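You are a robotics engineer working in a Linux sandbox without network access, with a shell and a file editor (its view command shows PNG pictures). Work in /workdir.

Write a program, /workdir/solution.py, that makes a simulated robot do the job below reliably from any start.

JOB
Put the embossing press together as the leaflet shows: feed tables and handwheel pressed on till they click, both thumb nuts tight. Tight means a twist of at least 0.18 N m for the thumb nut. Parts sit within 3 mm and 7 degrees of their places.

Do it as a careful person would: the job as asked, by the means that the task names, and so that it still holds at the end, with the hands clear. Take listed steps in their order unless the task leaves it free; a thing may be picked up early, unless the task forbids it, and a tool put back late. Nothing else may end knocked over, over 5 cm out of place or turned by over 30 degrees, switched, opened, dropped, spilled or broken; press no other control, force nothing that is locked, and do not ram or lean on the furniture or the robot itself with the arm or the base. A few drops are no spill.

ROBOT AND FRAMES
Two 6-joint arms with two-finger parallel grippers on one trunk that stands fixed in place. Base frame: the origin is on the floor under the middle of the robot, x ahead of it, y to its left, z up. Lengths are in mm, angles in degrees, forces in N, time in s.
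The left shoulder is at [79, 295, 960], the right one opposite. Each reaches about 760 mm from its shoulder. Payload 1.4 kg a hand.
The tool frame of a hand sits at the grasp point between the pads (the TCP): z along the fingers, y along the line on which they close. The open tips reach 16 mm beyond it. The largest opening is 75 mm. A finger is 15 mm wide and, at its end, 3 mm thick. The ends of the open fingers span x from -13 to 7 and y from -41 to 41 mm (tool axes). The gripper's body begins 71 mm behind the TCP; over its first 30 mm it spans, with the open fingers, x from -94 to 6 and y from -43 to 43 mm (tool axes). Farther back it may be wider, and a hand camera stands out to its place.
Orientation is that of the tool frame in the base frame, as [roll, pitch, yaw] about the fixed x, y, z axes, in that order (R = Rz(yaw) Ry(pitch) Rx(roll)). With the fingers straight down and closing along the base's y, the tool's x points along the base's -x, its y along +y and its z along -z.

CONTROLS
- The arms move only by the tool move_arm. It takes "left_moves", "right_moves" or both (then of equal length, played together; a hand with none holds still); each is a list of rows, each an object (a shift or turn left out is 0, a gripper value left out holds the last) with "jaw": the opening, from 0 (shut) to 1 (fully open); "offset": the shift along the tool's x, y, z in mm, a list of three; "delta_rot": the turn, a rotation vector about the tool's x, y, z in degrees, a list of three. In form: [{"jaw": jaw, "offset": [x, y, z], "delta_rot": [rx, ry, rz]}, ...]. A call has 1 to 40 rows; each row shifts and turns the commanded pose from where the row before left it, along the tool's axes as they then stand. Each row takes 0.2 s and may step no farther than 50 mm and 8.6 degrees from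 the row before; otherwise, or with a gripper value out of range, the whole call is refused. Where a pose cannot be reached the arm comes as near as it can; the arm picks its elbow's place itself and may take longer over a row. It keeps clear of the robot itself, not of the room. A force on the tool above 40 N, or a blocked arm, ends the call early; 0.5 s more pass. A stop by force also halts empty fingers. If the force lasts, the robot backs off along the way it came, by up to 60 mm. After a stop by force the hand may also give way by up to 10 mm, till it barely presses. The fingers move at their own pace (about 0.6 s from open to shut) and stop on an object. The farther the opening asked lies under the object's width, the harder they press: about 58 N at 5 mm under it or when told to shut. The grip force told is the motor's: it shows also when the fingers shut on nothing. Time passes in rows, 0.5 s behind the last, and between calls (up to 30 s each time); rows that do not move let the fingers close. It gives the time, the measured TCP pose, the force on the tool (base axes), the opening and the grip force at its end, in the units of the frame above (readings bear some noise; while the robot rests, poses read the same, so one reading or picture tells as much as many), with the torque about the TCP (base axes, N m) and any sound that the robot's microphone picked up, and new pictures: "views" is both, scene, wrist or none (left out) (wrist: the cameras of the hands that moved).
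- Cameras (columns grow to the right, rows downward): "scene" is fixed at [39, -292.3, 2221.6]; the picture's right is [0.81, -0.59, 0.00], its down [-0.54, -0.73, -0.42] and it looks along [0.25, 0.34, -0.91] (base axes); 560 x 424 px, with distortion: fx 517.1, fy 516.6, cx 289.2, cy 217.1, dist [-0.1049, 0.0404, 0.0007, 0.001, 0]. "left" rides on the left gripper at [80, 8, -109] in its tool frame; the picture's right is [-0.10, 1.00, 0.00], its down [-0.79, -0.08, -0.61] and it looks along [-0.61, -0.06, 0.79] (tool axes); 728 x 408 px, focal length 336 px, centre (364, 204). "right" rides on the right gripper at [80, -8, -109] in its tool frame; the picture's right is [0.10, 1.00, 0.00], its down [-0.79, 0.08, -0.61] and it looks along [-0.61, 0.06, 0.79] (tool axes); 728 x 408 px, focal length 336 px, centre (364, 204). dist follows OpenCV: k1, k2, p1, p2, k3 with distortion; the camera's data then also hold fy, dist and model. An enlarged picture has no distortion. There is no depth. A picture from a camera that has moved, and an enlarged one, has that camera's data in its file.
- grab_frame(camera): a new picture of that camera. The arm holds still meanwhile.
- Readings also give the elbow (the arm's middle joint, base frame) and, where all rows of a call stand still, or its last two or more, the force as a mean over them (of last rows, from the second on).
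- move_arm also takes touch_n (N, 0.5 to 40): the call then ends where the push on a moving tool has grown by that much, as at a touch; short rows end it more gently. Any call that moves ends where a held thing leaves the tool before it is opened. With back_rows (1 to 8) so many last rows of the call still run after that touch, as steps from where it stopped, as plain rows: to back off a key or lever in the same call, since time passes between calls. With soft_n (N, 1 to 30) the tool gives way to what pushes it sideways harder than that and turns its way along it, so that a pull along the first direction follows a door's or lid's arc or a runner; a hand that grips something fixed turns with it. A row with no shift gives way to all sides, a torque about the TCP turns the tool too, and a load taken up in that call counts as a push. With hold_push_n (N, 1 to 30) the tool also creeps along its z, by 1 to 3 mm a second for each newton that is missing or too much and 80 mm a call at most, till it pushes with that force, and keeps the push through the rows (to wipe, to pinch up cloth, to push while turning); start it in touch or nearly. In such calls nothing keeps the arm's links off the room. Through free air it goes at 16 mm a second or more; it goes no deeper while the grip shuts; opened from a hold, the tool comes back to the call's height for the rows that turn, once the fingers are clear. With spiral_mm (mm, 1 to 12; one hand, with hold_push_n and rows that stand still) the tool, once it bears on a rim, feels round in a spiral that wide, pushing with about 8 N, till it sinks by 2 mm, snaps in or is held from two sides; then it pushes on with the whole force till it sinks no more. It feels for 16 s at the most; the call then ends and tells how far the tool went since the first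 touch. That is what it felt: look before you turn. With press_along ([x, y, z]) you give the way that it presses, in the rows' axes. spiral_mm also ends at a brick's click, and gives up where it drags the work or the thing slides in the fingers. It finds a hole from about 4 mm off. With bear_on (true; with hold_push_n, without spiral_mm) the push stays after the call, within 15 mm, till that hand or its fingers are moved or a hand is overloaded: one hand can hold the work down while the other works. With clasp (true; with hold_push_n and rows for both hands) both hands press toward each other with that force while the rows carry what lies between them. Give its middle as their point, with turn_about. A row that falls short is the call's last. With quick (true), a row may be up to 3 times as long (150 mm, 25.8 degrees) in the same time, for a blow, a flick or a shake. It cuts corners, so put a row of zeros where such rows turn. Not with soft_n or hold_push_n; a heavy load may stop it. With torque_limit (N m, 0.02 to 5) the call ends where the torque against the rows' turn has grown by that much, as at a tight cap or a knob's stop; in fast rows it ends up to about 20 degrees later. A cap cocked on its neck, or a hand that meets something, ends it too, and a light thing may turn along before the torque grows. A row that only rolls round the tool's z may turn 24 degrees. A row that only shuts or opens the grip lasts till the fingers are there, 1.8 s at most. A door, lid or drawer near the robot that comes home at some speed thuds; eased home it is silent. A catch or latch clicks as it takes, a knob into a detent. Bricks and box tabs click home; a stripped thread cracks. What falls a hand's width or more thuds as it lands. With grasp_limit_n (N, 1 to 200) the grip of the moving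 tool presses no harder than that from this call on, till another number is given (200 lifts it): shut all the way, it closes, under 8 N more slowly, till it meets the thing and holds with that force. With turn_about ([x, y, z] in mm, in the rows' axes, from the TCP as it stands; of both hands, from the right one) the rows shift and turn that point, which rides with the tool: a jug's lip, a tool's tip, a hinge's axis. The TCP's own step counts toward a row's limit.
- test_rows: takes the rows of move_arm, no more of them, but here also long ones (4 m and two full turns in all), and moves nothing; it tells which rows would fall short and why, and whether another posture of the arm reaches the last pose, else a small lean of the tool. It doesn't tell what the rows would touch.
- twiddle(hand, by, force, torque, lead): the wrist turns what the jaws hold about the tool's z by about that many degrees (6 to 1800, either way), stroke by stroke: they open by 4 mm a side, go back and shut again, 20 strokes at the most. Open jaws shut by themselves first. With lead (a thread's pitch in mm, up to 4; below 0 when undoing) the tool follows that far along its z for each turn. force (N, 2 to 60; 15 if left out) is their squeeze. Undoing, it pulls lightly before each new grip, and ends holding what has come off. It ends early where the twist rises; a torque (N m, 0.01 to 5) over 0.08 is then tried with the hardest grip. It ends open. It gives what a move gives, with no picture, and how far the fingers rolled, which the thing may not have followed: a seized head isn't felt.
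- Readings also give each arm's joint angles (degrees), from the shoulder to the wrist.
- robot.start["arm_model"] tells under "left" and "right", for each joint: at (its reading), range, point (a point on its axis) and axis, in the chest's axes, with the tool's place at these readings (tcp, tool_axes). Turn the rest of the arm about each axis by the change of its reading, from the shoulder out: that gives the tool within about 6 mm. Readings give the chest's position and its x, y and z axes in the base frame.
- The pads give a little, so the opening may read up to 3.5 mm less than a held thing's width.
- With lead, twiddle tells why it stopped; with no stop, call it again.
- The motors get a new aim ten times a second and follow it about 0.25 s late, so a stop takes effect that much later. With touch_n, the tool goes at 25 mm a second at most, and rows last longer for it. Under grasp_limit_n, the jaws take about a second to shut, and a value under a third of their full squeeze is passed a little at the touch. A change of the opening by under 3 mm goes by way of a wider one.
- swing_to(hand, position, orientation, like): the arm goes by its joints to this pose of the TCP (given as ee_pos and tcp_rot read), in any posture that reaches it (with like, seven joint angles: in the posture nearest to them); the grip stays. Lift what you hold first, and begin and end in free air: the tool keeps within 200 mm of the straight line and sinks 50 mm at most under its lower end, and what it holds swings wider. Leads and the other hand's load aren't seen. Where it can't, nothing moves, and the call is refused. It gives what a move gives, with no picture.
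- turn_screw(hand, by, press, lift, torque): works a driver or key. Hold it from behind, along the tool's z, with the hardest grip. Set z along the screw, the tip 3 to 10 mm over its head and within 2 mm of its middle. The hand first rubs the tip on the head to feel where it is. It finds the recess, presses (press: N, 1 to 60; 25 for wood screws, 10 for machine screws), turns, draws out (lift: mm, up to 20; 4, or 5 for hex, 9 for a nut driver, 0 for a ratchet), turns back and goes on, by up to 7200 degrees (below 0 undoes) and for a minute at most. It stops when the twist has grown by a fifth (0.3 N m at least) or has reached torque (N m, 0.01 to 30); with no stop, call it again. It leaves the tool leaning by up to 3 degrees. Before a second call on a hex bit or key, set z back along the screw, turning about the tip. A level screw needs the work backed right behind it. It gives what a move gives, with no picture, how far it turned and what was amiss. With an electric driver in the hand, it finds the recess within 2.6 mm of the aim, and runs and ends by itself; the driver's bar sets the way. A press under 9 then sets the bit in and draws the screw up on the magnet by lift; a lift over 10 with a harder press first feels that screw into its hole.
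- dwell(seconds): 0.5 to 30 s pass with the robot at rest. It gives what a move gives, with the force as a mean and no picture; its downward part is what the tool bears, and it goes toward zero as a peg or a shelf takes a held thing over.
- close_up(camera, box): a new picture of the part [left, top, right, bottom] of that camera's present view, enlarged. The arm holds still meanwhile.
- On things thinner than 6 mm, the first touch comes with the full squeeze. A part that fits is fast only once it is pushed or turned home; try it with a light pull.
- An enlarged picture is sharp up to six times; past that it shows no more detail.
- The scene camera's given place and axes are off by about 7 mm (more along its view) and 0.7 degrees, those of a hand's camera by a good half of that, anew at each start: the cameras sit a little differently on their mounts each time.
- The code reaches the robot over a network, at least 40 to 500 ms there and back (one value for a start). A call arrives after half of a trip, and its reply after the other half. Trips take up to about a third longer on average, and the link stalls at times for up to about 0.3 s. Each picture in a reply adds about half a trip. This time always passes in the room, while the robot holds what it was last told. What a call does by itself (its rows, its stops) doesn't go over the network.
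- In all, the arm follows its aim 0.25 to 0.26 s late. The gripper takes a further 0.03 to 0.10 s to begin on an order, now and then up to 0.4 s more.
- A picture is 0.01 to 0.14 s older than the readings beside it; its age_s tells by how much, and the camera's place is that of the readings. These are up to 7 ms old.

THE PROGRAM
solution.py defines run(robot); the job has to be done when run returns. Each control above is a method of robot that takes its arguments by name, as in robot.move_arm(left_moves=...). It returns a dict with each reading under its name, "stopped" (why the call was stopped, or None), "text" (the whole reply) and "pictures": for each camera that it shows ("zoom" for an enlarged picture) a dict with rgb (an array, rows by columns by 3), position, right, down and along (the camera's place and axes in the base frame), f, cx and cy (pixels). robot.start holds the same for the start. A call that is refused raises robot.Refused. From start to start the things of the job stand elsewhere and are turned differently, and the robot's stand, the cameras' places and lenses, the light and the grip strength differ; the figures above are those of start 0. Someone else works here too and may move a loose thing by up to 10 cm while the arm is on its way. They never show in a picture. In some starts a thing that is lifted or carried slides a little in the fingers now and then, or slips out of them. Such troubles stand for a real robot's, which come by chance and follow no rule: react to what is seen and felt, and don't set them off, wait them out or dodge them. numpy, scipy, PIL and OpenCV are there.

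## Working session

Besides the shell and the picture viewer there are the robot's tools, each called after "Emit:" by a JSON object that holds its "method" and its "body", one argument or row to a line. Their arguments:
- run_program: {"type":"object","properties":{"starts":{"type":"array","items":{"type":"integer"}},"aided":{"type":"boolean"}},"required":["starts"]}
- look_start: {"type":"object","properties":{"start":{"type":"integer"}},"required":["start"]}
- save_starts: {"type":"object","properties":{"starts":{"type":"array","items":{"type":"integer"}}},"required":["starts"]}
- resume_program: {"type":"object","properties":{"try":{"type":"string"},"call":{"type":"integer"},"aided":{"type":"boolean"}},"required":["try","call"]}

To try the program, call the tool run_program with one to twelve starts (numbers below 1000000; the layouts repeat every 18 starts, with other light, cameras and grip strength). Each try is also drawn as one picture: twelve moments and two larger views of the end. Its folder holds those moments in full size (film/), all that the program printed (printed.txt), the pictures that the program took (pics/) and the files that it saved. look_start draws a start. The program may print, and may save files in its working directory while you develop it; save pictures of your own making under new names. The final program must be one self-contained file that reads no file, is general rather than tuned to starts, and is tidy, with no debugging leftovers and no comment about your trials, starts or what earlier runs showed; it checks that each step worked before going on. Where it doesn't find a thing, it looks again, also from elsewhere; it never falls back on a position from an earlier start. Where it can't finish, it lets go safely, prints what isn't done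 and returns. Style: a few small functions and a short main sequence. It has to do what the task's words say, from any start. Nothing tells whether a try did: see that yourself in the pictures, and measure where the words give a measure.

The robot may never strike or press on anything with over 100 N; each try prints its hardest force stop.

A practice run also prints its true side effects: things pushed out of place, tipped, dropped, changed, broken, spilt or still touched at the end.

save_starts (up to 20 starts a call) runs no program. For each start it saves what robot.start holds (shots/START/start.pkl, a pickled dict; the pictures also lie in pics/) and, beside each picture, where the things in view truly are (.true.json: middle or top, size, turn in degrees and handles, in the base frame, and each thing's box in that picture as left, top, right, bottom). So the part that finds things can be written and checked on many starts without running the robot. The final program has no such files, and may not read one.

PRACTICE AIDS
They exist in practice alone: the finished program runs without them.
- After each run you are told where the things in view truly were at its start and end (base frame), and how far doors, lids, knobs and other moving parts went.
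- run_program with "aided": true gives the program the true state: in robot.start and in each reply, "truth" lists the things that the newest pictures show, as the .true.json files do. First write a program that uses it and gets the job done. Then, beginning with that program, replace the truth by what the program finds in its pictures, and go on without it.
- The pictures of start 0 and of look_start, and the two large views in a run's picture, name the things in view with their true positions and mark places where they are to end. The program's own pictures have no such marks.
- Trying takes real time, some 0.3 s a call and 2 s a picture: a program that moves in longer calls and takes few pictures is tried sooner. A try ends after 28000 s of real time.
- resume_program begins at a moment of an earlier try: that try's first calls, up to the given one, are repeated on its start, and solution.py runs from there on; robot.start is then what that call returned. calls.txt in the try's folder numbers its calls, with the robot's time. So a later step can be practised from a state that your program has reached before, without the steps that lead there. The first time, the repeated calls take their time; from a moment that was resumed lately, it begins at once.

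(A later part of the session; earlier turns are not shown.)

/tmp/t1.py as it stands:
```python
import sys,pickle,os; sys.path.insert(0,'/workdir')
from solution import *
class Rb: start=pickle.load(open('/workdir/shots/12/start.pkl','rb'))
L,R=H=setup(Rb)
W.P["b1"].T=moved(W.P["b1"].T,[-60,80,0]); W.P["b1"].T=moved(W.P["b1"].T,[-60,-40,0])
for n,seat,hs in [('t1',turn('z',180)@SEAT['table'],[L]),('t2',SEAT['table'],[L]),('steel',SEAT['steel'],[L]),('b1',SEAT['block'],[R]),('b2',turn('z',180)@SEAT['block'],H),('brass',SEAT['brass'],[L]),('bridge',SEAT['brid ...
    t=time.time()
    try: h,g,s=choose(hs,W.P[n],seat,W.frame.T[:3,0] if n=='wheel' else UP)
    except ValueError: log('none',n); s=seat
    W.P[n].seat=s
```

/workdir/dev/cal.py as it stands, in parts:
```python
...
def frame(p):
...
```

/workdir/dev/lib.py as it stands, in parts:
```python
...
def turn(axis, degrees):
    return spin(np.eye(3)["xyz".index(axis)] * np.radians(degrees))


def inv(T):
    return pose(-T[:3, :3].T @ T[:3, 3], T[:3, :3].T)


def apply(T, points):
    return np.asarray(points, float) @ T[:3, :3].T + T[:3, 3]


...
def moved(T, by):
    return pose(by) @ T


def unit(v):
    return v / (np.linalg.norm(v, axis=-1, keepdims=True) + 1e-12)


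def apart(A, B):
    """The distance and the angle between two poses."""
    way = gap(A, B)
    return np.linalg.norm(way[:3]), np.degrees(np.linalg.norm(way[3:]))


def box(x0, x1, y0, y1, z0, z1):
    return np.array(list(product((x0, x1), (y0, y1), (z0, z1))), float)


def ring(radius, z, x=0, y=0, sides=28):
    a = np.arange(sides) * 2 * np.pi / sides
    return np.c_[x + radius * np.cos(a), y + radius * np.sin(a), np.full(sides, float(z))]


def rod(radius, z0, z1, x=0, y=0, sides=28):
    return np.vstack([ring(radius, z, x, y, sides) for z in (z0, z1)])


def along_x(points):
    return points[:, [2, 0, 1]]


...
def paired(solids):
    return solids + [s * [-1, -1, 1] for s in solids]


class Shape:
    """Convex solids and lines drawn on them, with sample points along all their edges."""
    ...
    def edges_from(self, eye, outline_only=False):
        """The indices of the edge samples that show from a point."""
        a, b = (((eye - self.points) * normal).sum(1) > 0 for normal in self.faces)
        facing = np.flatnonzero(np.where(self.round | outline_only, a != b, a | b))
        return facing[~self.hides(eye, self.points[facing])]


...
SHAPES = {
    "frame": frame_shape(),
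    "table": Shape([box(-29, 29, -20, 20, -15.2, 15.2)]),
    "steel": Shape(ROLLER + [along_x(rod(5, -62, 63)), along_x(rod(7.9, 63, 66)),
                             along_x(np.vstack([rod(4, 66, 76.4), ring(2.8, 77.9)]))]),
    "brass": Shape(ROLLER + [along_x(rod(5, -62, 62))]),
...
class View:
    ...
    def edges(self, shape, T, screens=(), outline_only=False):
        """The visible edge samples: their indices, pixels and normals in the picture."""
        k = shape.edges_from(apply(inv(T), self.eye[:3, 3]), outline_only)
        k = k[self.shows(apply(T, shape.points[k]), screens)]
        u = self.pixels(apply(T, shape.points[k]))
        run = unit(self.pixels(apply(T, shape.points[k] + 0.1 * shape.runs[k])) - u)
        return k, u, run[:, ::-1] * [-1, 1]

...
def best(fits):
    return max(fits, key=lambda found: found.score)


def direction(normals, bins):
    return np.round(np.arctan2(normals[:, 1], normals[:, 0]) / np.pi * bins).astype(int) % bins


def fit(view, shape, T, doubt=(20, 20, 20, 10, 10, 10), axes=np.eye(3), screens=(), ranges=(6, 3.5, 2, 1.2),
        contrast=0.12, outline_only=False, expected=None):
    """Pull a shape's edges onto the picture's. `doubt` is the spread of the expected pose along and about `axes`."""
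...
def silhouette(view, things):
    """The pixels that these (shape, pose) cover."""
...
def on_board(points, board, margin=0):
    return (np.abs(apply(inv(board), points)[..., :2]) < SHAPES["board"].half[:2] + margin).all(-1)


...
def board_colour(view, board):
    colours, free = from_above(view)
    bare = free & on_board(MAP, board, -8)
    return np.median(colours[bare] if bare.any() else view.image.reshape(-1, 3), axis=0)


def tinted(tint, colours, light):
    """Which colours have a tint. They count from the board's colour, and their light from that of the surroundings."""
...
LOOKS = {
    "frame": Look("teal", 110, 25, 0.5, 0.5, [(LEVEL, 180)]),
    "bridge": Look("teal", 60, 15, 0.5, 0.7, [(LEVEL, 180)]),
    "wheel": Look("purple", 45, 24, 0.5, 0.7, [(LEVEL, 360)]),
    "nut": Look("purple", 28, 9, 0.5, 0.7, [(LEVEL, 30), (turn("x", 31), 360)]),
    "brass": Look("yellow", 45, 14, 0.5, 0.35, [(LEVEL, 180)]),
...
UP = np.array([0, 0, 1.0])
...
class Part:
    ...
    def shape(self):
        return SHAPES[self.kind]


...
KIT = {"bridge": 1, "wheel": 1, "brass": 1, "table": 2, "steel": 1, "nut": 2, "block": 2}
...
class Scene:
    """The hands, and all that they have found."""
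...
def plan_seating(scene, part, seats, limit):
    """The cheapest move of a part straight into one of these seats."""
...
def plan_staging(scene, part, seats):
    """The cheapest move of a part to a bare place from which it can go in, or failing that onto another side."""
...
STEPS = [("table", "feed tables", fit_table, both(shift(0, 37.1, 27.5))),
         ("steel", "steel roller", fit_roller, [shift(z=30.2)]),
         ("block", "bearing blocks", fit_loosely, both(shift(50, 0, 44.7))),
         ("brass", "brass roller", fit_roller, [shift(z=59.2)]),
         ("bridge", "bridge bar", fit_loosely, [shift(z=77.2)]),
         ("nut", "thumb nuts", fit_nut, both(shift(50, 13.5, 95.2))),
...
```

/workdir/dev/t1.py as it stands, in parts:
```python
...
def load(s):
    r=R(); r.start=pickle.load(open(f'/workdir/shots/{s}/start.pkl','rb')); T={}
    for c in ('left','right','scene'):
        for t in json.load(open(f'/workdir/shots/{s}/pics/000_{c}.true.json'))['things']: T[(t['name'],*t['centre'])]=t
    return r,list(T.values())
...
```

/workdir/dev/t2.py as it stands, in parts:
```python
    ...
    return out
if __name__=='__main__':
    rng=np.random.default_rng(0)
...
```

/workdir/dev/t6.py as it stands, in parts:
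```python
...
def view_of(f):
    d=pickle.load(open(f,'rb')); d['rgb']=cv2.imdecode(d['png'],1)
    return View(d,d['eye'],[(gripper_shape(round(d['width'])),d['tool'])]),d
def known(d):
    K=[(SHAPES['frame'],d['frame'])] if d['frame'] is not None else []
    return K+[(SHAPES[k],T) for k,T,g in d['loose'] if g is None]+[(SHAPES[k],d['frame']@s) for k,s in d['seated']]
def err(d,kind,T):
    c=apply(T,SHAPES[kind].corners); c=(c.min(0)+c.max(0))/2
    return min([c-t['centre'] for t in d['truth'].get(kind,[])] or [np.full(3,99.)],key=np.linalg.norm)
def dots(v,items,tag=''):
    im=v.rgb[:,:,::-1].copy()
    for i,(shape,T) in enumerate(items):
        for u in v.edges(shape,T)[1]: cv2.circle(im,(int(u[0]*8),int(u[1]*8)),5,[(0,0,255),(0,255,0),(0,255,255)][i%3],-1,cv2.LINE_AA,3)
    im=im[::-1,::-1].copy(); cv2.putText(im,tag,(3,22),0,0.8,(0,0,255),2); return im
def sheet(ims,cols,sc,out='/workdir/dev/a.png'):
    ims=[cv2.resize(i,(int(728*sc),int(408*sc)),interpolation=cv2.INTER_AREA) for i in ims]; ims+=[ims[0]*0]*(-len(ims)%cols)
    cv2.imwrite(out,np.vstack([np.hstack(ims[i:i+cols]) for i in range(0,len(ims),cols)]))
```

View /workdir/dev/a.png

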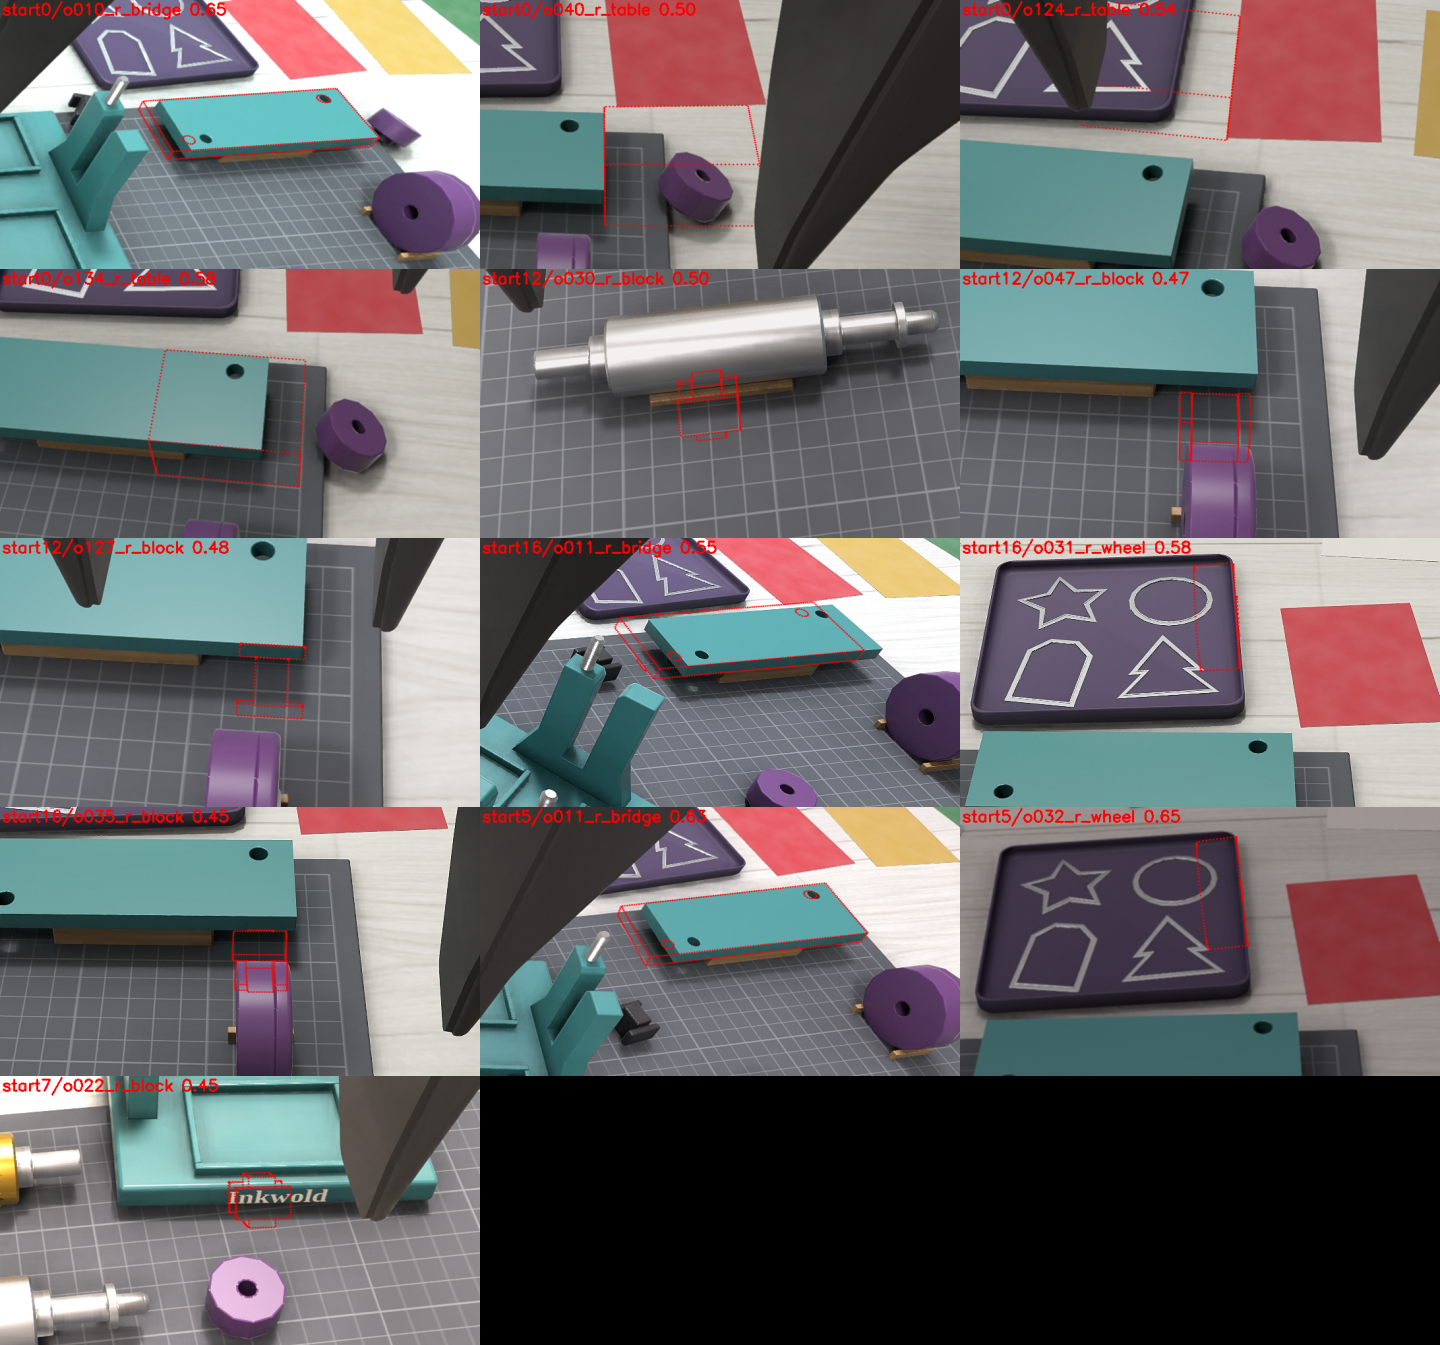

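```bash
cd /workdir && cat > dev/b3.py <<'E'
from t6 import *
import collections
def cast(shape, eye, points):
    near, face, first = np.full(len(points), np.inf), np.full(len(points), -1), 0
    for q in shape.planes:
        rate = (points - eye) @ q[:, :3].T + 1e-12
        t = (- q[:, :3] @ eye - q[:, 3]) / rate
        enter = np.where(rate < 0, t, 0)
        hit = enter.max(1) < np.minimum(np.where(rate > 0, t, np.inf).min(1), near)
        near[hit], face[hit] = enter.max(1)[hit], first + enter.argmax(1)[hit]
        first += len(q)
    return near, face
def feats(v, shape, T, screens):
    mask = silhouette(v, [(shape, T)]); hid = silhouette(v, [*v.screens])
    y, x = np.nonzero(cv2.erode(mask, np.ones((3,3))) > hid); e = len(x)//2500+1; x, y = x[::e], y[::e]
    if len(x) < 30: return 0,0,0,0
    U = inv(T) @ v.eye
    _, face = cast(shape, U[:3, 3], apply(U, np.c_[(np.c_[x, y] - v.centre) / v.f, np.ones(len(x))]))
    c = v.image[y, x]; off = np.zeros(len(x))
    for f in np.unique(face): off[face == f] = np.linalg.norm(c[face == f] - np.median(c[face == f], axis=0), axis=1)
    pur = np.mean(1 / (1 + (off / 0.2) ** 2))
    ch = c - c.mean(1, keepdims=True); chro = np.mean(1 / (1 + (np.linalg.norm(ch - np.median(ch, axis=0), axis=1) / 0.08) ** 2))
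    k, u, n = v.edges(shape, T, screens, True)
    w = max(2.5, 1.3 * v.f / 336)
    at = lambda im, s: cv2.remap(im, (u + s * n).astype(np.float32)[None], None, cv2.INTER_NEAREST, borderMode=cv2.BORDER_REPLICATE)[0]
    outer = at(mask, w) != at(mask, -w)
    if outer.sum() < 10: return pur,chro,0,0
    step = np.min([np.linalg.norm(at(v.image, s) - at(v.image, -s), axis=1) for s in (0.6*w, w)], axis=0)[outer]
    sup = step ** 2 / (step ** 2 + 0.2 ** 2); b = direction(n[outer], 4)
    return pur, chro, sup.mean(), min(sup[b == i].mean() for i in range(4) if np.mean(b == i) > 0.12)
if __name__=='__main__':
  rows=[]
  for f in sorted(glob.glob('/workdir/runs/01[56]_*/o*.pkl')):
    if 'wide' in f:
        v,d=view_of(f)
        if d['board'] is not None: ref=board_colour(v,d['board'])
    elif '_r_' in f and 'frame' not in f:
        v,d=view_of(f); kind=f.split('_')[-1][:-4]; T=d['items'][0]; sh=SHAPES[kind]
        if d['score']<0.36: continue
        K=known(d); n=len(v.edges(sh,T,K)[0]); vis=n/len(sh.edges_from(apply(inv(T),v.eye[:3,3])))
        if vis<0.7: continue
        e=err(d,kind,T); c=v.image[silhouette(v,[(sh,T)])>silhouette(v,v.screens)]-ref
        rows.append((kind,f[14:-4],bool(abs(e[:2]).max()<24),d['score'],*feats(v,sh,T,K),tinted(LOOKS[kind].tint,c,c.mean(1)).mean(),np.linalg.norm(T[:3,3]-v.eye[:3,3]),e[2]))
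  pickle.dump(rows,open('b3.pkl','wb'))
  for kind in KIT:
    R=[r for r in rows if r[0]==kind]
    for good in (True,False):
        A=np.array([r[3:] for r in R if r[2]==good])
        if len(A): print(kind,good,len(A),*[f"{n}:{np.percentile(A[:,i],(0,10,50) if good else (50,90,100))}" for i,n in enumerate(('score','pur','chro','step','weak','tint'))], 'dz',np.percentile(A[:,7],(10,50,90)))
E
cd dev; time python3 b3.py
```

```text
bridge True 11 score:[0.59 0.76 0.89] pur:[0.75 0.89 0.94] chro:[0.68 0.83 0.9 ] step:[0.75 0.81 0.9 ] weak:[0.75 0.78 0.89] tint:[0.67 0.81 0.94] dz [-9.64 -8.38 -3.63]
bridge False 7 score:[0.63 0.64 0.65] pur:[0.82 0.84 0.84] chro:[0.81 0.83 0.84] step:[0.64 0.77 0.83] weak:[0.24 0.64 0.81] tint:[0.83 0.85 0.87] dz [-7.26  1.75  7.86]
wheel True 13 score:[0.62 0.71 0.73] pur:[0.69 0.72 0.8 ] chro:[0.77 0.8  0.87] step:[0.61 0.73 0.9 ] weak:[0.56 0.7  0.85] tint:[0.92 0.94 0.96] dz [-5.01 -0.93  2.37]
wheel False 11 score:[0.58 0.76 0.78] pur:[0.76 0.82 0.83] chro:[0.84 0.97 0.98] step:[0.3  0.67 0.91] weak:[0.26 0.71 0.88] tint:[0.5  0.89 0.96] dz [-7.78  1.85  6.21]
brass True 15 score:[0.6  0.6  0.63] pur:[0.55 0.56 0.6 ] chro:[0.22 0.24 0.3 ] step:[0.73 0.74 0.75] weak:[0.73 0.74 0.75] tint:[0.68 0.68 0.7 ] dz [-2.02  0.31  1.45]
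brass False 1 score:[0.74 0.74 0.74] pur:[0.61 0.61 0.61] chro:[0.38 0.38 0.38] step:[0.85 0.85 0.85] weak:[0.85 0.85 0.85] tint:[0.77 0.77 0.77] dz [1.15 1.15 1.15]
table True 36 score:[0.39 0.56 0.79] pur:[0.56 0.73 0.89] chro:[0.81 0.85 0.96] step:[0.2  0.53 0.81] weak:[0.17 0.36 0.75] tint:[0.35 0.69 0.83] dz [-4.86 -2.53 -0.56]
table False 70 score:[0.47 0.59 0.76] pur:[0.73 0.87 0.96] chro:[0.9 1.  1. ] step:[0.48 0.64 0.75] weak:[0.15 0.5  0.61] tint:[0.38 0.99 1.  ] dz [-23.03  -5.67   7.25]
steel True 16 score:[0.57 0.58 0.68] pur:[0.64 0.64 0.7 ] chro:[0.85 0.88 0.93] step:[0.63 0.65 0.68] weak:[0.62 0.64 0.67] tint:[0.46 0.47 0.54] dz [-2.79 -1.18  0.55]
steel False 11 score:[0.37 0.39 0.43] pur:[0.67 0.76 0.79] chro:[0.82 0.9  0.98] step:[0.26 0.58 0.63] weak:[0.17 0.56 0.65] tint:[0.21 0.34 0.46] dz [-20.93 -13.77  11.86]
nut True 27 score:[0.62 0.67 0.73] pur:[0.78 0.81 0.84] chro:[0.77 0.78 0.85] step:[0.65 0.69 0.75] weak:[0.53 0.56 0.67] tint:[0.87 0.89 0.93] dz [-9.24 -5.06 -1.  ]
nut False 11 score:[0.46 0.65 0.72] pur:[0.87 0.97 0.97] chro:[0.85 0.93 0.93] step:[0.47 0.75 0.8 ] weak:[0.33 0.75 0.78] tint:[0.67 0.79 0.97] dz [-7.15  6.32  9.09]
block True 24 score:[0.46 0.54 0.63] pur:[0.36 0.53 0.67] chro:[0.72 0.91 0.96] step:[0.35 0.61 0.78] weak:[0.27 0.45 0.68] tint:[0.43 0.48 0.66] dz [-12.97  -7.88   0.32]
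block False 35 score:[0.42 0.52 0.56] pur:[0.57 0.83 0.88] chro:[0.83 0.95 0.98] step:[0.34 0.58 0.66] weak:[0.14 0.39 0.48] tint:[0.21 0.64 0.89] dz [-9.97  2.03 11.52]
real	0m11.916s
user	0m11.464s
sys	0m0.479s
```

```bash
cd /workdir/dev && cat > b4.py <<'E'
from t6 import *
rows=pickle.load(open('b3.pkl','rb')); ims=[]
for kind,nf,nt in [(a.split(':')[0],*map(int,a.split(':')[1:])) for a in sys.argv[1:]]:
    key=lambda r: r[3]*(r[6]+r[7])/2*min(1,r[8]/LOOKS[kind].share/1.3)
    F=sorted([r for r in rows if r[0]==kind and not r[2]],key=lambda r:-key(r))[:nf]; T=sorted([r for r in rows if r[0]==kind and r[2]],key=key)[:nt]
    for r in F+T:
        v,d=view_of('/workdir/runs/'+r[1]+'.pkl'); im=dots(v,[(SHAPES[kind],d['items'][0])],f"{'T' if r[2] else 'F'} {r[1][9:-len(kind)-3]} k{key(r):.2f} s{r[3]:.2f} p{r[4]:.2f} st{r[6]:.2f} w{r[7]:.2f} t{r[8]:.2f}"); ims.append(im)
sheet(ims,4,0.55)
E
python3 b4.py table:8:4 block:6:6 wheel:3:1
```

```text
(no output)
```

View /workdir/dev/a.png

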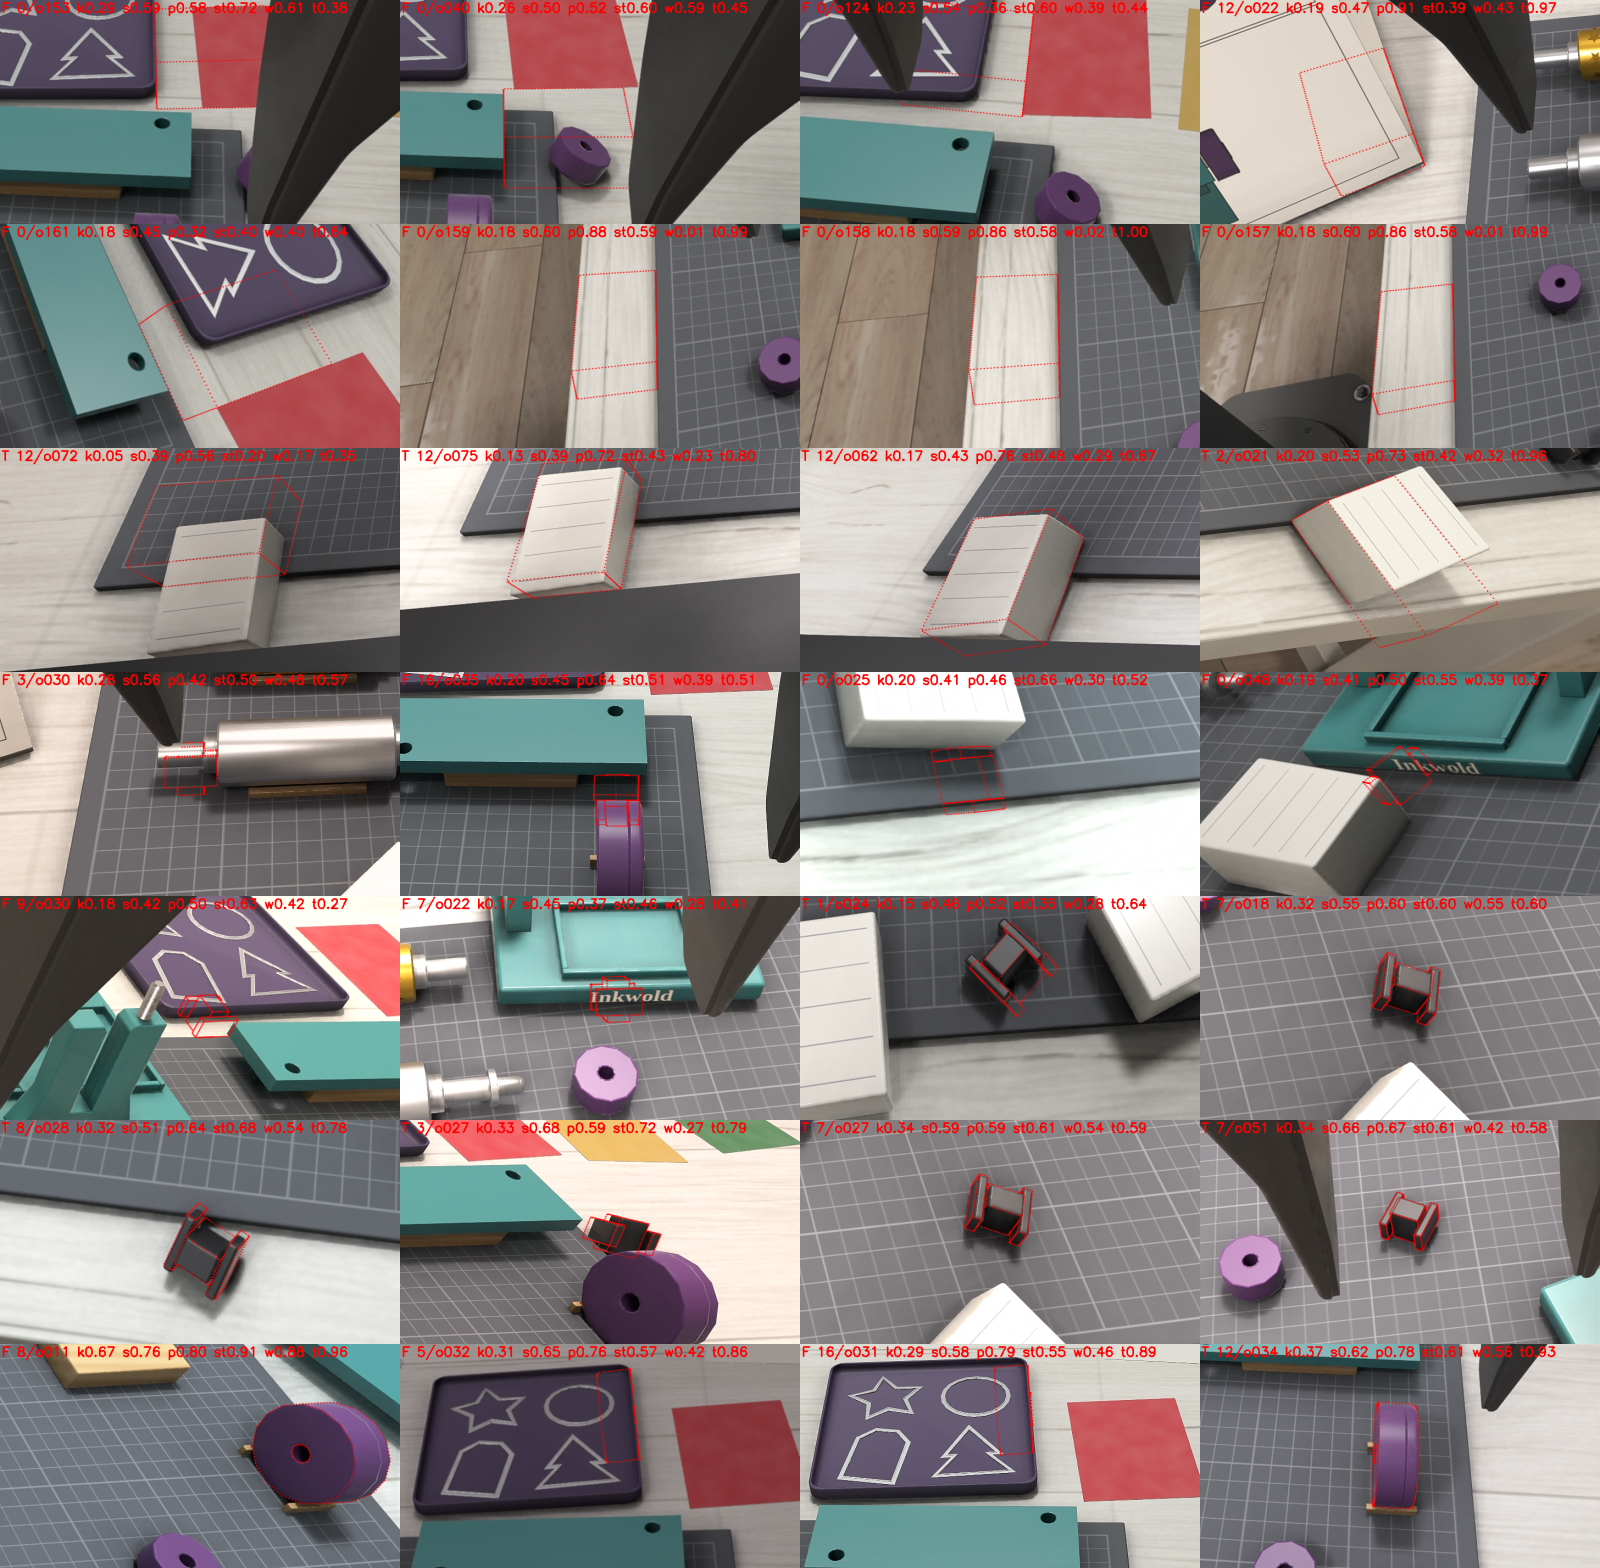

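```bash
cd /workdir/dev && cat t1.py | head -20; cat > b5.py <<'E'
from t6 import *
from t1 import load
def scene_of(run):
    f=sorted(glob.glob(f'/workdir/runs/{run}/o*.pkl'))[-1]; d=pickle.load(open(f,'rb')); r,_=load(int(run.split('start')[1])%18)
    sc=Scene(r); sc.board.T=d['board']; sc.frame.T=d['frame']; sc.loose=[Part(k,T) for k,T,g in d['loose']]; sc.seated=[Part(k,None,seat=s) for k,s in d['seated']]
    return sc
if __name__=='__main__':
  for run in sys.argv[1:]:
    sc=scene_of(run); seats=[x for x in STEPS[2][3] if all(apart(x,p.seat)[0]>5 for p in sc.seated)]
    print(run,'frame',sc.frame.T[:3,3],round(np.degrees(np.arctan2(sc.frame.T[1,0],sc.frame.T[0,0]))),'board z',sc.board.T[2,3],[p.kind for p in sc.seated])
    for p in sc.loose:
        if p.kind!='block': continue
        low=apply(p.T,p.shape.corners)[:,2].min()
        a=[plan_seating(sc,p,seats,np.inf).cost,plan_staging(sc,p,seats).cost]
        p.T=moved(p.T,UP*((766 if on_board(p.T[:3,3],sc.board.T) else 760)-low))
        print('   ',p.T[:3,3],'tilt',round(np.degrees(np.arccos(p.T[2,2]))),'low',round(low),np.array(a),'snapped',np.array([plan_seating(sc,p,seats,np.inf).cost,plan_staging(sc,p,seats).cost]))
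E
python3 b5.py 016_start0 016_start12 016_start16 016_start2 016_start5 016_start7
```

```text
import sys,pickle,json,time; sys.path.insert(0,'/workdir/dev')
from lib import *
np.set_printoptions(precision=1,suppress=True,linewidth=160)
class R: pass
def load(s):
    r=R(); r.start=pickle.load(open(f'/workdir/shots/{s}/start.pkl','rb')); T={}
    for c in ('left','right','scene'):
        for t in json.load(open(f'/workdir/shots/{s}/pics/000_{c}.true.json'))['things']: T[(t['name'],*t['centre'])]=t
    return r,list(T.values())
def dots(im,v,shape,T,col,**k):
    for u in v.edges(shape,T,**k)[1]: cv2.circle(im,(int(u[0]*8),int(u[1]*8)),5,col,-1,cv2.LINE_AA,3)
if __name__=='__main__':
  ims=[]
  for s in range(18):
    r,truth=load(s)
    for side in ('left','right'):
        h=Hand(r,side); v=View(r.start['pictures'][side],h.pose@h.mount,h.screens()); t=time.time()
        b=spot_board(v); B=[t for t in truth if 'board' in t['name']]
        n=len(v.edges(SHAPES['board'],b.T,outline_only=True)[0])
        print(s,side,round(b.score,2),n,b.T[:3,3],np.degrees(gap(b.T,np.eye(4))[3:]),B and B[0]['centre'],round(time.time()-t,1))
016_start0 frame [378.1  75.7 767.6] -75 board z 765.9121406692425 ['table', 'table', 'steel']
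    [ 385.9 -202.2  769.6] tilt 1 low 748 [inf inf] snapped [2.4 2.9]
    [536.6  29.1 775.8] tilt 2 low 751 [inf inf] snapped [6.4 4.9]
016_start12 frame [381.9  10.4 766.6] -88 board z 764.874326349089 ['table', 'table', 'steel']
    [227.2 -37.8 770.5] tilt 12 low 749 [inf inf] snapped [3.4 3.6]
    [ 399.3 -243.9  777.8] tilt 34 low 759 [inf inf] snapped [inf inf]
016_start16 frame [503.7  59.  768.5] -55 board z 765.3932101507094 ['table', 'table', 'steel']
    [ 604.6 -174.8  777.5] tilt 88 low 760 [inf inf] snapped [ inf 21.4]
    [ 473.3 -165.2  776.9] tilt 12 low 751 [inf inf] snapped [9.2 6.7]
016_start2 frame [487.8 -22.  765.6] -45 board z 764.8931699783135 ['table', 'table', 'steel']
    [ 471.3 -355.9  770.9] tilt 91 low 750 [inf inf] snapped [ inf 13.3]
    [ 459.7 -291.2  776.8] tilt 81 low 762 [inf inf] snapped [inf 15.]
016_start5 frame [416.   85.4 767.8] 83 board z 765.0138459394049 ['table', 'table', 'steel', 'block']
    [424.6 -19.1 775.7] tilt 1 low 752 [inf inf] snapped [1.8 2.5]
016_start7 frame [367.5 -20.4 768. ] -73 board z 765.8924219217515 ['table', 'table', 'steel', 'block']
    [470.4 111.9 775.9] tilt 3 low 756 [inf inf] snapped [1.7 2.5]
```

```bash
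cd /workdir/dev && cat > b6.py <<'E'
from t6 import *
rows=pickle.load(open('b3.pkl','rb'))
def blk(a,b,c,d,e,f): return Shape([box(-a,a,-b,b,-c,c)] + paired([box(a,d,-e,e,-f,f)]), spacing=1)
V=[]
for r in rows:
    if r[0]=='block' and r[2] and r[3]*r[6]>0.33: V.append(view_of('/workdir/runs/'+r[1]+'.pkl'))
V+=[view_of('/workdir/runs/016_start7/o071_l_block.pkl')]
def ev(p):
    S=blk(*p); out=[]
    for v,d in V:
        T=d['items'][0]; ray=unit(T[:3,3]-v.eye[:3,3])
        f=best(fit(v,S,moved(T,-ray*k),(30,30,30,9,9,9),ranges=(3.5,2,1.2,1.2)) for k in (0,8,16))
        out.append((f.score,err(d,'block',f.T)[2]))
    out=np.array(out); return out[:,0].mean(),np.median(out[:,1]),out[:,1].std(),out[-1]
p0=np.array([7.1,4.95,9.5,10.7,10,5.85])
print(len(V))
for dl in (0,0.15,0.3,0.45): print(dl,ev(p0-dl*np.array([-0,1,1,1,1,1])))
p=p0-0.3*np.array([0,1,1,1,1,1])
for i in range(6):
    print(i,[np.round(ev(p+np.eye(6)[i]*s)[:2],3) for s in (-0.3,0.3)])
E
python3 b6.py
```

```text
23
0 (np.float64(0.6650752183738572), np.float64(-13.443899851242122), np.float64(6.161068631998798), array([ 0.69, -5.62]))
0.15 (np.float64(0.6713837972096437), np.float64(-7.234112781739441), np.float64(4.950614485299672), array([ 0.65, -3.44]))
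0.3 (np.float64(0.6713376431344598), np.float64(-3.613123802427708), np.float64(4.813781991993011), array([0.64, 0.91]))
0.45 (np.float64(0.6730529546032714), np.float64(1.334223247216073), np.float64(4.415333705534021), array([0.67, 3.35]))
0 [array([ 0.68, -2.83]), array([ 0.65, -2.71])]
1 [array([ 0.67, -1.08]), array([ 0.67, -4.82])]
2 [array([ 0.68, -3.96]), array([ 0.67, -4.95])]
3 [array([ 0.66, -1.07]), array([ 0.68, -6.71])]
4 [array([0.67, 0.51]), array([ 0.67, -9.04])]
5 [array([ 0.67, -2.35]), array([ 0.67, -4.02])]
```

```bash
cd /workdir && for s in 2 7; do grep -h "carry\|hangs\|blocked\|PICK frame" runs/016_start$s/log.txt | cut -c1-250 | head -12; echo; done; grep -h "blocked" runs/015_start*/log.txt | cut -c1-120; grep -h "hangs" runs/01[56]_start*/log.txt | cut -c1-120; grep -n "^6[0-2]\b\|^7[5-7]\b" runs/016_start7/calls.txt | cut -c1-200; head -3 runs/016_start7/calls.txt | cut -c1-200
```

```text
   116 #69 plan_carry [ 590.7  -40.7  767.2 -111.2    0.3] frame right cost 2.4 w11.9 tilt-30 skew0 from [ 590.7  -40.7  767.2 -111.2    0.3] to [474.2 -18.5 765.7 -44.3   0. ] STAGE 0.6s
   116 #69 plan_carry [ 590.7  -40.7  767.2 -111.2    0.3] frame right cost 2.4 w11.9 tilt-30 skew0 from [ 590.7  -40.7  767.2 -111.2    0.3] to [474.2 -18.5 765.7 -44.3   0. ] STAGE 0.5s
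   116 #69 carry height 8.0
   116 #69 plan_carry [ 590.7  -40.7  767.2 -111.2    0.3] frame right cost 2.4 w11.9 tilt-30 skew0 from [ 590.7  -40.7  767.2 -111.2    0.3] to [474.2 -18.5 765.7 -44.3   0. ] STAGE 0.6s
   116 #69 PICK frame right cost 2.4 w11.9 tilt-30 skew0 from [ 590.7  -40.7  767.2 -111.2    0.3] to [474.2 -18.5 765.7 -44.3   0. ] STAGE
   136 #77    !! stopped stopped in row 8 (right hand): the arm was blocked; the commanded pose is now the measured one
   136 #77 TROUBLE the right arm stopped: stopped in row 8 (right hand): the arm was blocked; the commanded pose is now the measured one | follow < glide < position_frame < persist
   146 #84 plan_carry [ 587.   -41.8  767.7 -110.8    0.3] frame right cost 2.4 w11.9 tilt-30 skew0 from [ 587.   -41.8  767.7 -110.8    0.3] to [474.2 -18.5 765.7 -44.3   0. ] STAGE 0.5s
   146 #84 plan_carry [ 587.   -41.8  767.7 -110.8    0.3] frame right cost 2.4 w11.9 tilt-30 skew0 from [ 587.   -41.8  767.7 -110.8    0.3] to [474.2 -18.5 765.7 -44.3   0. ] STAGE 0.5s
   146 #84 carry height 8.0
   146 #84 plan_carry [ 587.   -41.8  767.7 -110.8    0.3] frame right cost 2.4 w11.9 tilt-30 skew0 from [ 587.   -41.8  767.7 -110.8    0.3] to [474.2 -18.5 765.7 -44.3   0. ] STAGE 0.5s
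   146 #84 PICK frame right cost 2.4 w11.9 tilt-30 skew0 from [ 587.   -41.8  767.7 -110.8    0.3] to [474.2 -18.5 765.7 -44.3   0. ] STAGE

    67 #49 plan_carry [553.1 157.1 766.2 -93.9   3. ] frame left cost 1.1 w11.9 tilt-20 skew0 from [553.1 157.1 766.2 -93.9   3. ] to [372.5 -22.3 766.7 -73.4   0. ] STAGE 0.7s
    67 #49 plan_carry [553.1 157.1 766.2 -93.9   3. ] frame left cost 1.1 w11.9 tilt-20 skew0 from [553.1 157.1 766.2 -93.9   3. ] to [372.5 -22.3 766.7 -73.4   0. ] STAGE 0.6s
    67 #49 carry height 42.0
    67 #49 plan_carry [553.1 157.1 766.2 -93.9   3. ] frame left cost 1.1 w11.9 tilt-20 skew0 from [553.1 157.1 766.2 -93.9   3. ] to [372.5 -22.3 766.7 -73.4   0. ] STAGE 0.7s
    67 #49 PICK frame left cost 1.1 w11.9 tilt-20 skew0 from [553.1 157.1 766.2 -93.9   3. ] to [372.5 -22.3 766.7 -73.4   0. ] STAGE
    93 #59       carry miss [-4.1 -0.9  0.9 -0.2  0.7  0.2] lead [-0.2 -7.  -3.6 -3.4  3.8 -1.4] give [ 0.  -5.8 -3.5 -5.   3.7 -1.6] q [-12.4  51.3  54.4  53.1  -2.7  -5. ] w 12.1
    93 #60       hangs [557.3 157.3 805.6 -93.9   2.3] lowest 802.81
   107 #62    !! stopped stopped in row 19 (left hand): the arm was blocked; the commanded pose is now the measured one
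   107 #62 TROUBLE the left arm stopped: stopped in row 19 (left hand): the arm was blocked; the commanded pose is now the measured one | follow < glide < position_frame < persist
   116 #69 plan_carry [370.4 -23.1 770.3 -73.2   0.5] None 0.1s
   210 #127 plan_carry [368.6 -23.6 771.2 -73.    1. ] None 0.2s

   104 #60    !! stopped stopped in row 14 (right hand): the arm was blocked; the commanded pose is now the measured one
   104 #60 TROUBLE the right arm stopped: stopped in row 14 (right hand): the arm was blocked; the commanded pose is now
   542 #379       hangs [474.2 101.6 773.1 -90.    1.7] lowest 771.2
    89 #71       hangs [513.6  76.2 774.3 -48.7   1.7] lowest 772.36
   163 #93       hangs [ 590.2  -44.9  775.2 -111.5    0.7] lowest 775.04
    93 #60       hangs [557.3 157.3 805.6 -93.9   2.3] lowest 802.81
60:60 92.7 s close_up
61:61 102.0 s move_arm
62:62 106.9 s move_arm
75:75 127.4 s move_arm
76:76 128.8 s move_arm
77:77 130.3 s move_arm
1 1.7 s move_arm
2 2.5 s swing_to
3 4.5 s move_arm
```

```bash
cd /workdir && grep -v "recognise\|plausible\|learn\|lettering\|have\|look " runs/016_start12/log.txt | cut -c1-215 | awk '/PICK table/{c++} c>=1' | grep -B14 -A3 "does not click" | head -40
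```

```text
   462 #222 locate frame 18 0.68 691 moved [ 0.7 -5.1 -0.9 -0.4 -0.3 -0. ] true[380.0, 0.0, 814.0] y-90.0 t0 err[1.3 6.1 1.6] o103_l_frame 0.4s
   462 #222   gauge table grip moved [-0.3 -0.1  0.5 -0.3  0.1 -0.5] in seat axes [-5.6 -1.6 17.1 -0.3  0.7  0.4] relerr[-0.  -1.  -2.5] w 39.1
   470 #225     land left [ 0.6 -0.9  0.4  0.  -0.  -0.2]
   470 #226 locate frame 5 0.67 676 moved [ 0.4  0.   0.1 -0.  -0.   0.2] true[380.0, 0.0, 814.0] y-90.0 t0 err[1.7 6.1 1.7] o104_l_frame 0.2s
   470 #226   gauge table grip moved [-0.1 -0.   0.2 -0.1 -0.1 -0.1] in seat axes [-0.9 -1.   6.4  0.  -0.1  0.2] relerr[ 0.7 -0.4 -3.2] w 39.1
   478 #229     land left [ 1.1 -0.8  0.4 -0.1 -0.3  0. ]
   478 #230 locate frame 5 0.69 681 moved [-0.3 -0.1 -0.3  0.   0.  -0.1] true[380.0, 0.0, 814.0] y-90.0 t0 err[1.4 5.9 1.5] o105_l_frame 0.2s
   478 #230   gauge table grip moved [-0.  -0.   0.  -0.1  0.   0. ] in seat axes [-0.9 -0.9  6.9 -0.2  0.1  0.1] relerr[ 0.7 -0.3 -2.8] w 39.1
   485 #233     land left [-0.4  0.1 -1.5 -0.2  0.1 -0.1]
   485 #234 locate frame 5 0.67 679 moved [ 0.1 -0.4  0.8 -0.1 -0.1  0. ] true[380.0, 0.0, 814.0] y-90.0 t0 err[1.5 5.5 2.2] o106_l_frame 0.3s
   485 #234   gauge table grip moved [-0. -0.  0. -0.  0. -0.] in seat axes [-0.2  0.3  7.6  0.1  0.3  0.1] relerr[ 0.3 -1.1 -3. ] w 39.1
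   488 #235     height 2.0
   499 #240     land left [ 0.7  0.2 -1.7  0.  -0.1  0. ]
   517 #249     land left [ 0.1 -1.1 -1.5 -0.1  0.1  0. ]
   532 #257 TROUBLE the feed table does not click | fit_table < install < persist
   539 #261 locate frame 25 0.63 1429 moved [ 2.2  6.  -1.8  0.8  0.3  0.2] true[380.0, 0.0, 814.0] y-90.0 t0 err[ 3.8 11.4  0.6] o107_l_frame 0.4s
   539 #261    frame [383.8  11.5 766.3 -88.3   0.2] rests [array([ 503.6, -350.7]), array([ 544.8, -336.2]), array([ 423.6, -164.7]), array([410. , 201.5]), array([346.1, 200.7]), array([ 345.4, -238.7])] missing [
   539 #261 PICK table left cost 3.0 w40 tilt-20 skew0 from [344.3   4.8 796.4 -88.4   0.8] to [346.6  10.3 793.7 -88.3   0.2] SEAT
```

```bash
cd /workdir && for s in 0 2 5 7 12 16; do grep -h "gauge\|sight " runs/016_start$s/log.txt | sed -E 's/.*(gauge|sight) ([a-z]+).*relerr(\[[^]]*\]).*/\1 \2 \3/' | awk '{k=$1 $2; if(k!=p) printf "%s ", $0; p=k} END{print ""}'; done; cat > dev/b7.py <<'E'
from t6 import *
rows=pickle.load(open('b3.pkl','rb'))
mk={'table':lambda d:Shape([box(-29+d,29-d,-20+d,20-d,-15.2+d,15.2-d)]),
 'nut':lambda d:Shape([apply(turn("z", 15), rod(14-d, -6+d, 6-d, sides=12)), rod(7-d, -10+d, -6+d)],[(ring(3.4, 6-d, sides=12), (0, 0, 1))], spacing=1),
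 'bridge':lambda d:Shape([box(-64+d, 64-d, -21.9+d, 21.9-d, d, 7.9-d)] + paired([box(45.5, 54.5, -4.3, 4.3, -11.6, d)]),[(ring(3.5, 7.9-d, 50 * s, 13.5 * s, 16), (0, 0, 1)) for s in (1, -1)]),
 'wheel':lambda d:Shape([along_x(apply(turn("z", 11.25), np.vstack([rod(23.85-d, -8.6+d, 6.6, sides=16), ring(23.5-d, 8.6-d, sides=16)])))],[(along_x(ring(4.3, -8.6+d)), (-1, 0, 0)), (along_x(ring(9, 9.3)), (1, 0, 0))])}
for kind in mk:
  V=[view_of('/workdir/runs/'+r[1]+'.pkl') for r in rows if r[0]==kind and r[2] and r[3]*r[6]>0.45]
  for dl in (0,0.2,0.4):
    S=mk[kind](dl); out=[]
    for v,d in V:
        T=d['items'][0]; ray=unit(T[:3,3]-v.eye[:3,3])
        f=best(fit(v,S,moved(T,-ray*k),(30,30,30,9,9,9),ranges=(3.5,2,1.2,1.2)) for k in (0,6))
        out.append((f.score,err(d,kind,f.T)[2]))
    out=np.array(out); print(kind,len(V),dl,np.array([out[:,0].mean(),np.median(out[:,1]),out[:,1].std()]))
E
cd dev; python3 b7.py
```

```text
gauge table [ 1.2 -0.2 -2.6] sight table [-0.1  0.6 -1.6] gauge table [ 0.5  0.1 -3.1] sight table [ 0.6  0.3 -3.1] gauge steel [ 0.3 -1.1 -1.2] sight steel [-1.5 -1.3 -0.4] 
gauge table [-0.4  0.3 -1.4] sight table [-1.3 -0.2 -2.7] gauge table [ 0.4  0.3 -3. ] sight table [-0.   0.1 -2.4] gauge steel [-2.6  0.  -1. ] sight steel [-2.8  0.  -0.6] 
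gauge table [ 0.3 -0.2 -2.2] sight table [ 0.4 -0.1 -2.5] gauge table [ 0.2  0.8 -1.8] sight table [ 1.3  0.3 -2.6] gauge steel [ 0.6  1.8 -0. ] sight steel [1.5 1.6 0.5] gauge block [-0.1 -5.9 -3.7] sight block [  1.5  -3.2 -38.3] 
gauge table [-1.4  0.5 -3.3] sight table [-0.6 -0.3 -2.7] gauge table [-0.9  0.2 -2. ] sight table [-0.5 -0.6 -3. ] gauge steel [-2.4 -0.5 -0.7] sight steel [-3.7 -1.   0.1] gauge block [-0.3  2.9 -6.2] sight block [ -1.7  -1.6 -38.3] 
gauge table [-0.2  1.  -3.1] sight table [-0.3  0.3 -3.4] gauge table [-0.  -1.  -2.5] sight table [-0.8 -0.4 -2.2] gauge steel [-0.6  0.1 -0.8] sight steel [-1.4 -0.9 -0.2] 
gauge table [-0.6 -1.5 -2.2] sight table [-0.7 -1.2 -3.6] gauge table [-0.7  0.3 -2.4] sight table [ 0.3  0.1 -3.4] gauge steel [-2.2 -0.4 -0.6] sight steel [-1.7 -1.4 -1.1] 
table 28 0 [ 0.81 -3.2   2.04]
table 28 0.2 [ 0.82 -0.41  2.06]
table 28 0.4 [0.81 2.38 2.06]
nut 25 0 [ 0.78 -5.29  4.07]
nut 25 0.2 [ 0.78 -0.22  4.15]
nut 25 0.4 [0.77 4.85 3.95]
bridge 10 0 [ 0.87 -6.43  3.7 ]
bridge 10 0.2 [ 0.85 -1.92  3.67]
bridge 10 0.4 [0.81 2.63 3.81]
wheel 12 0 [ 0.78 -1.29  4.95]
wheel 12 0.2 [0.78 2.18 4.97]
wheel 12 0.4 [0.76 5.38 5.5 ]
```

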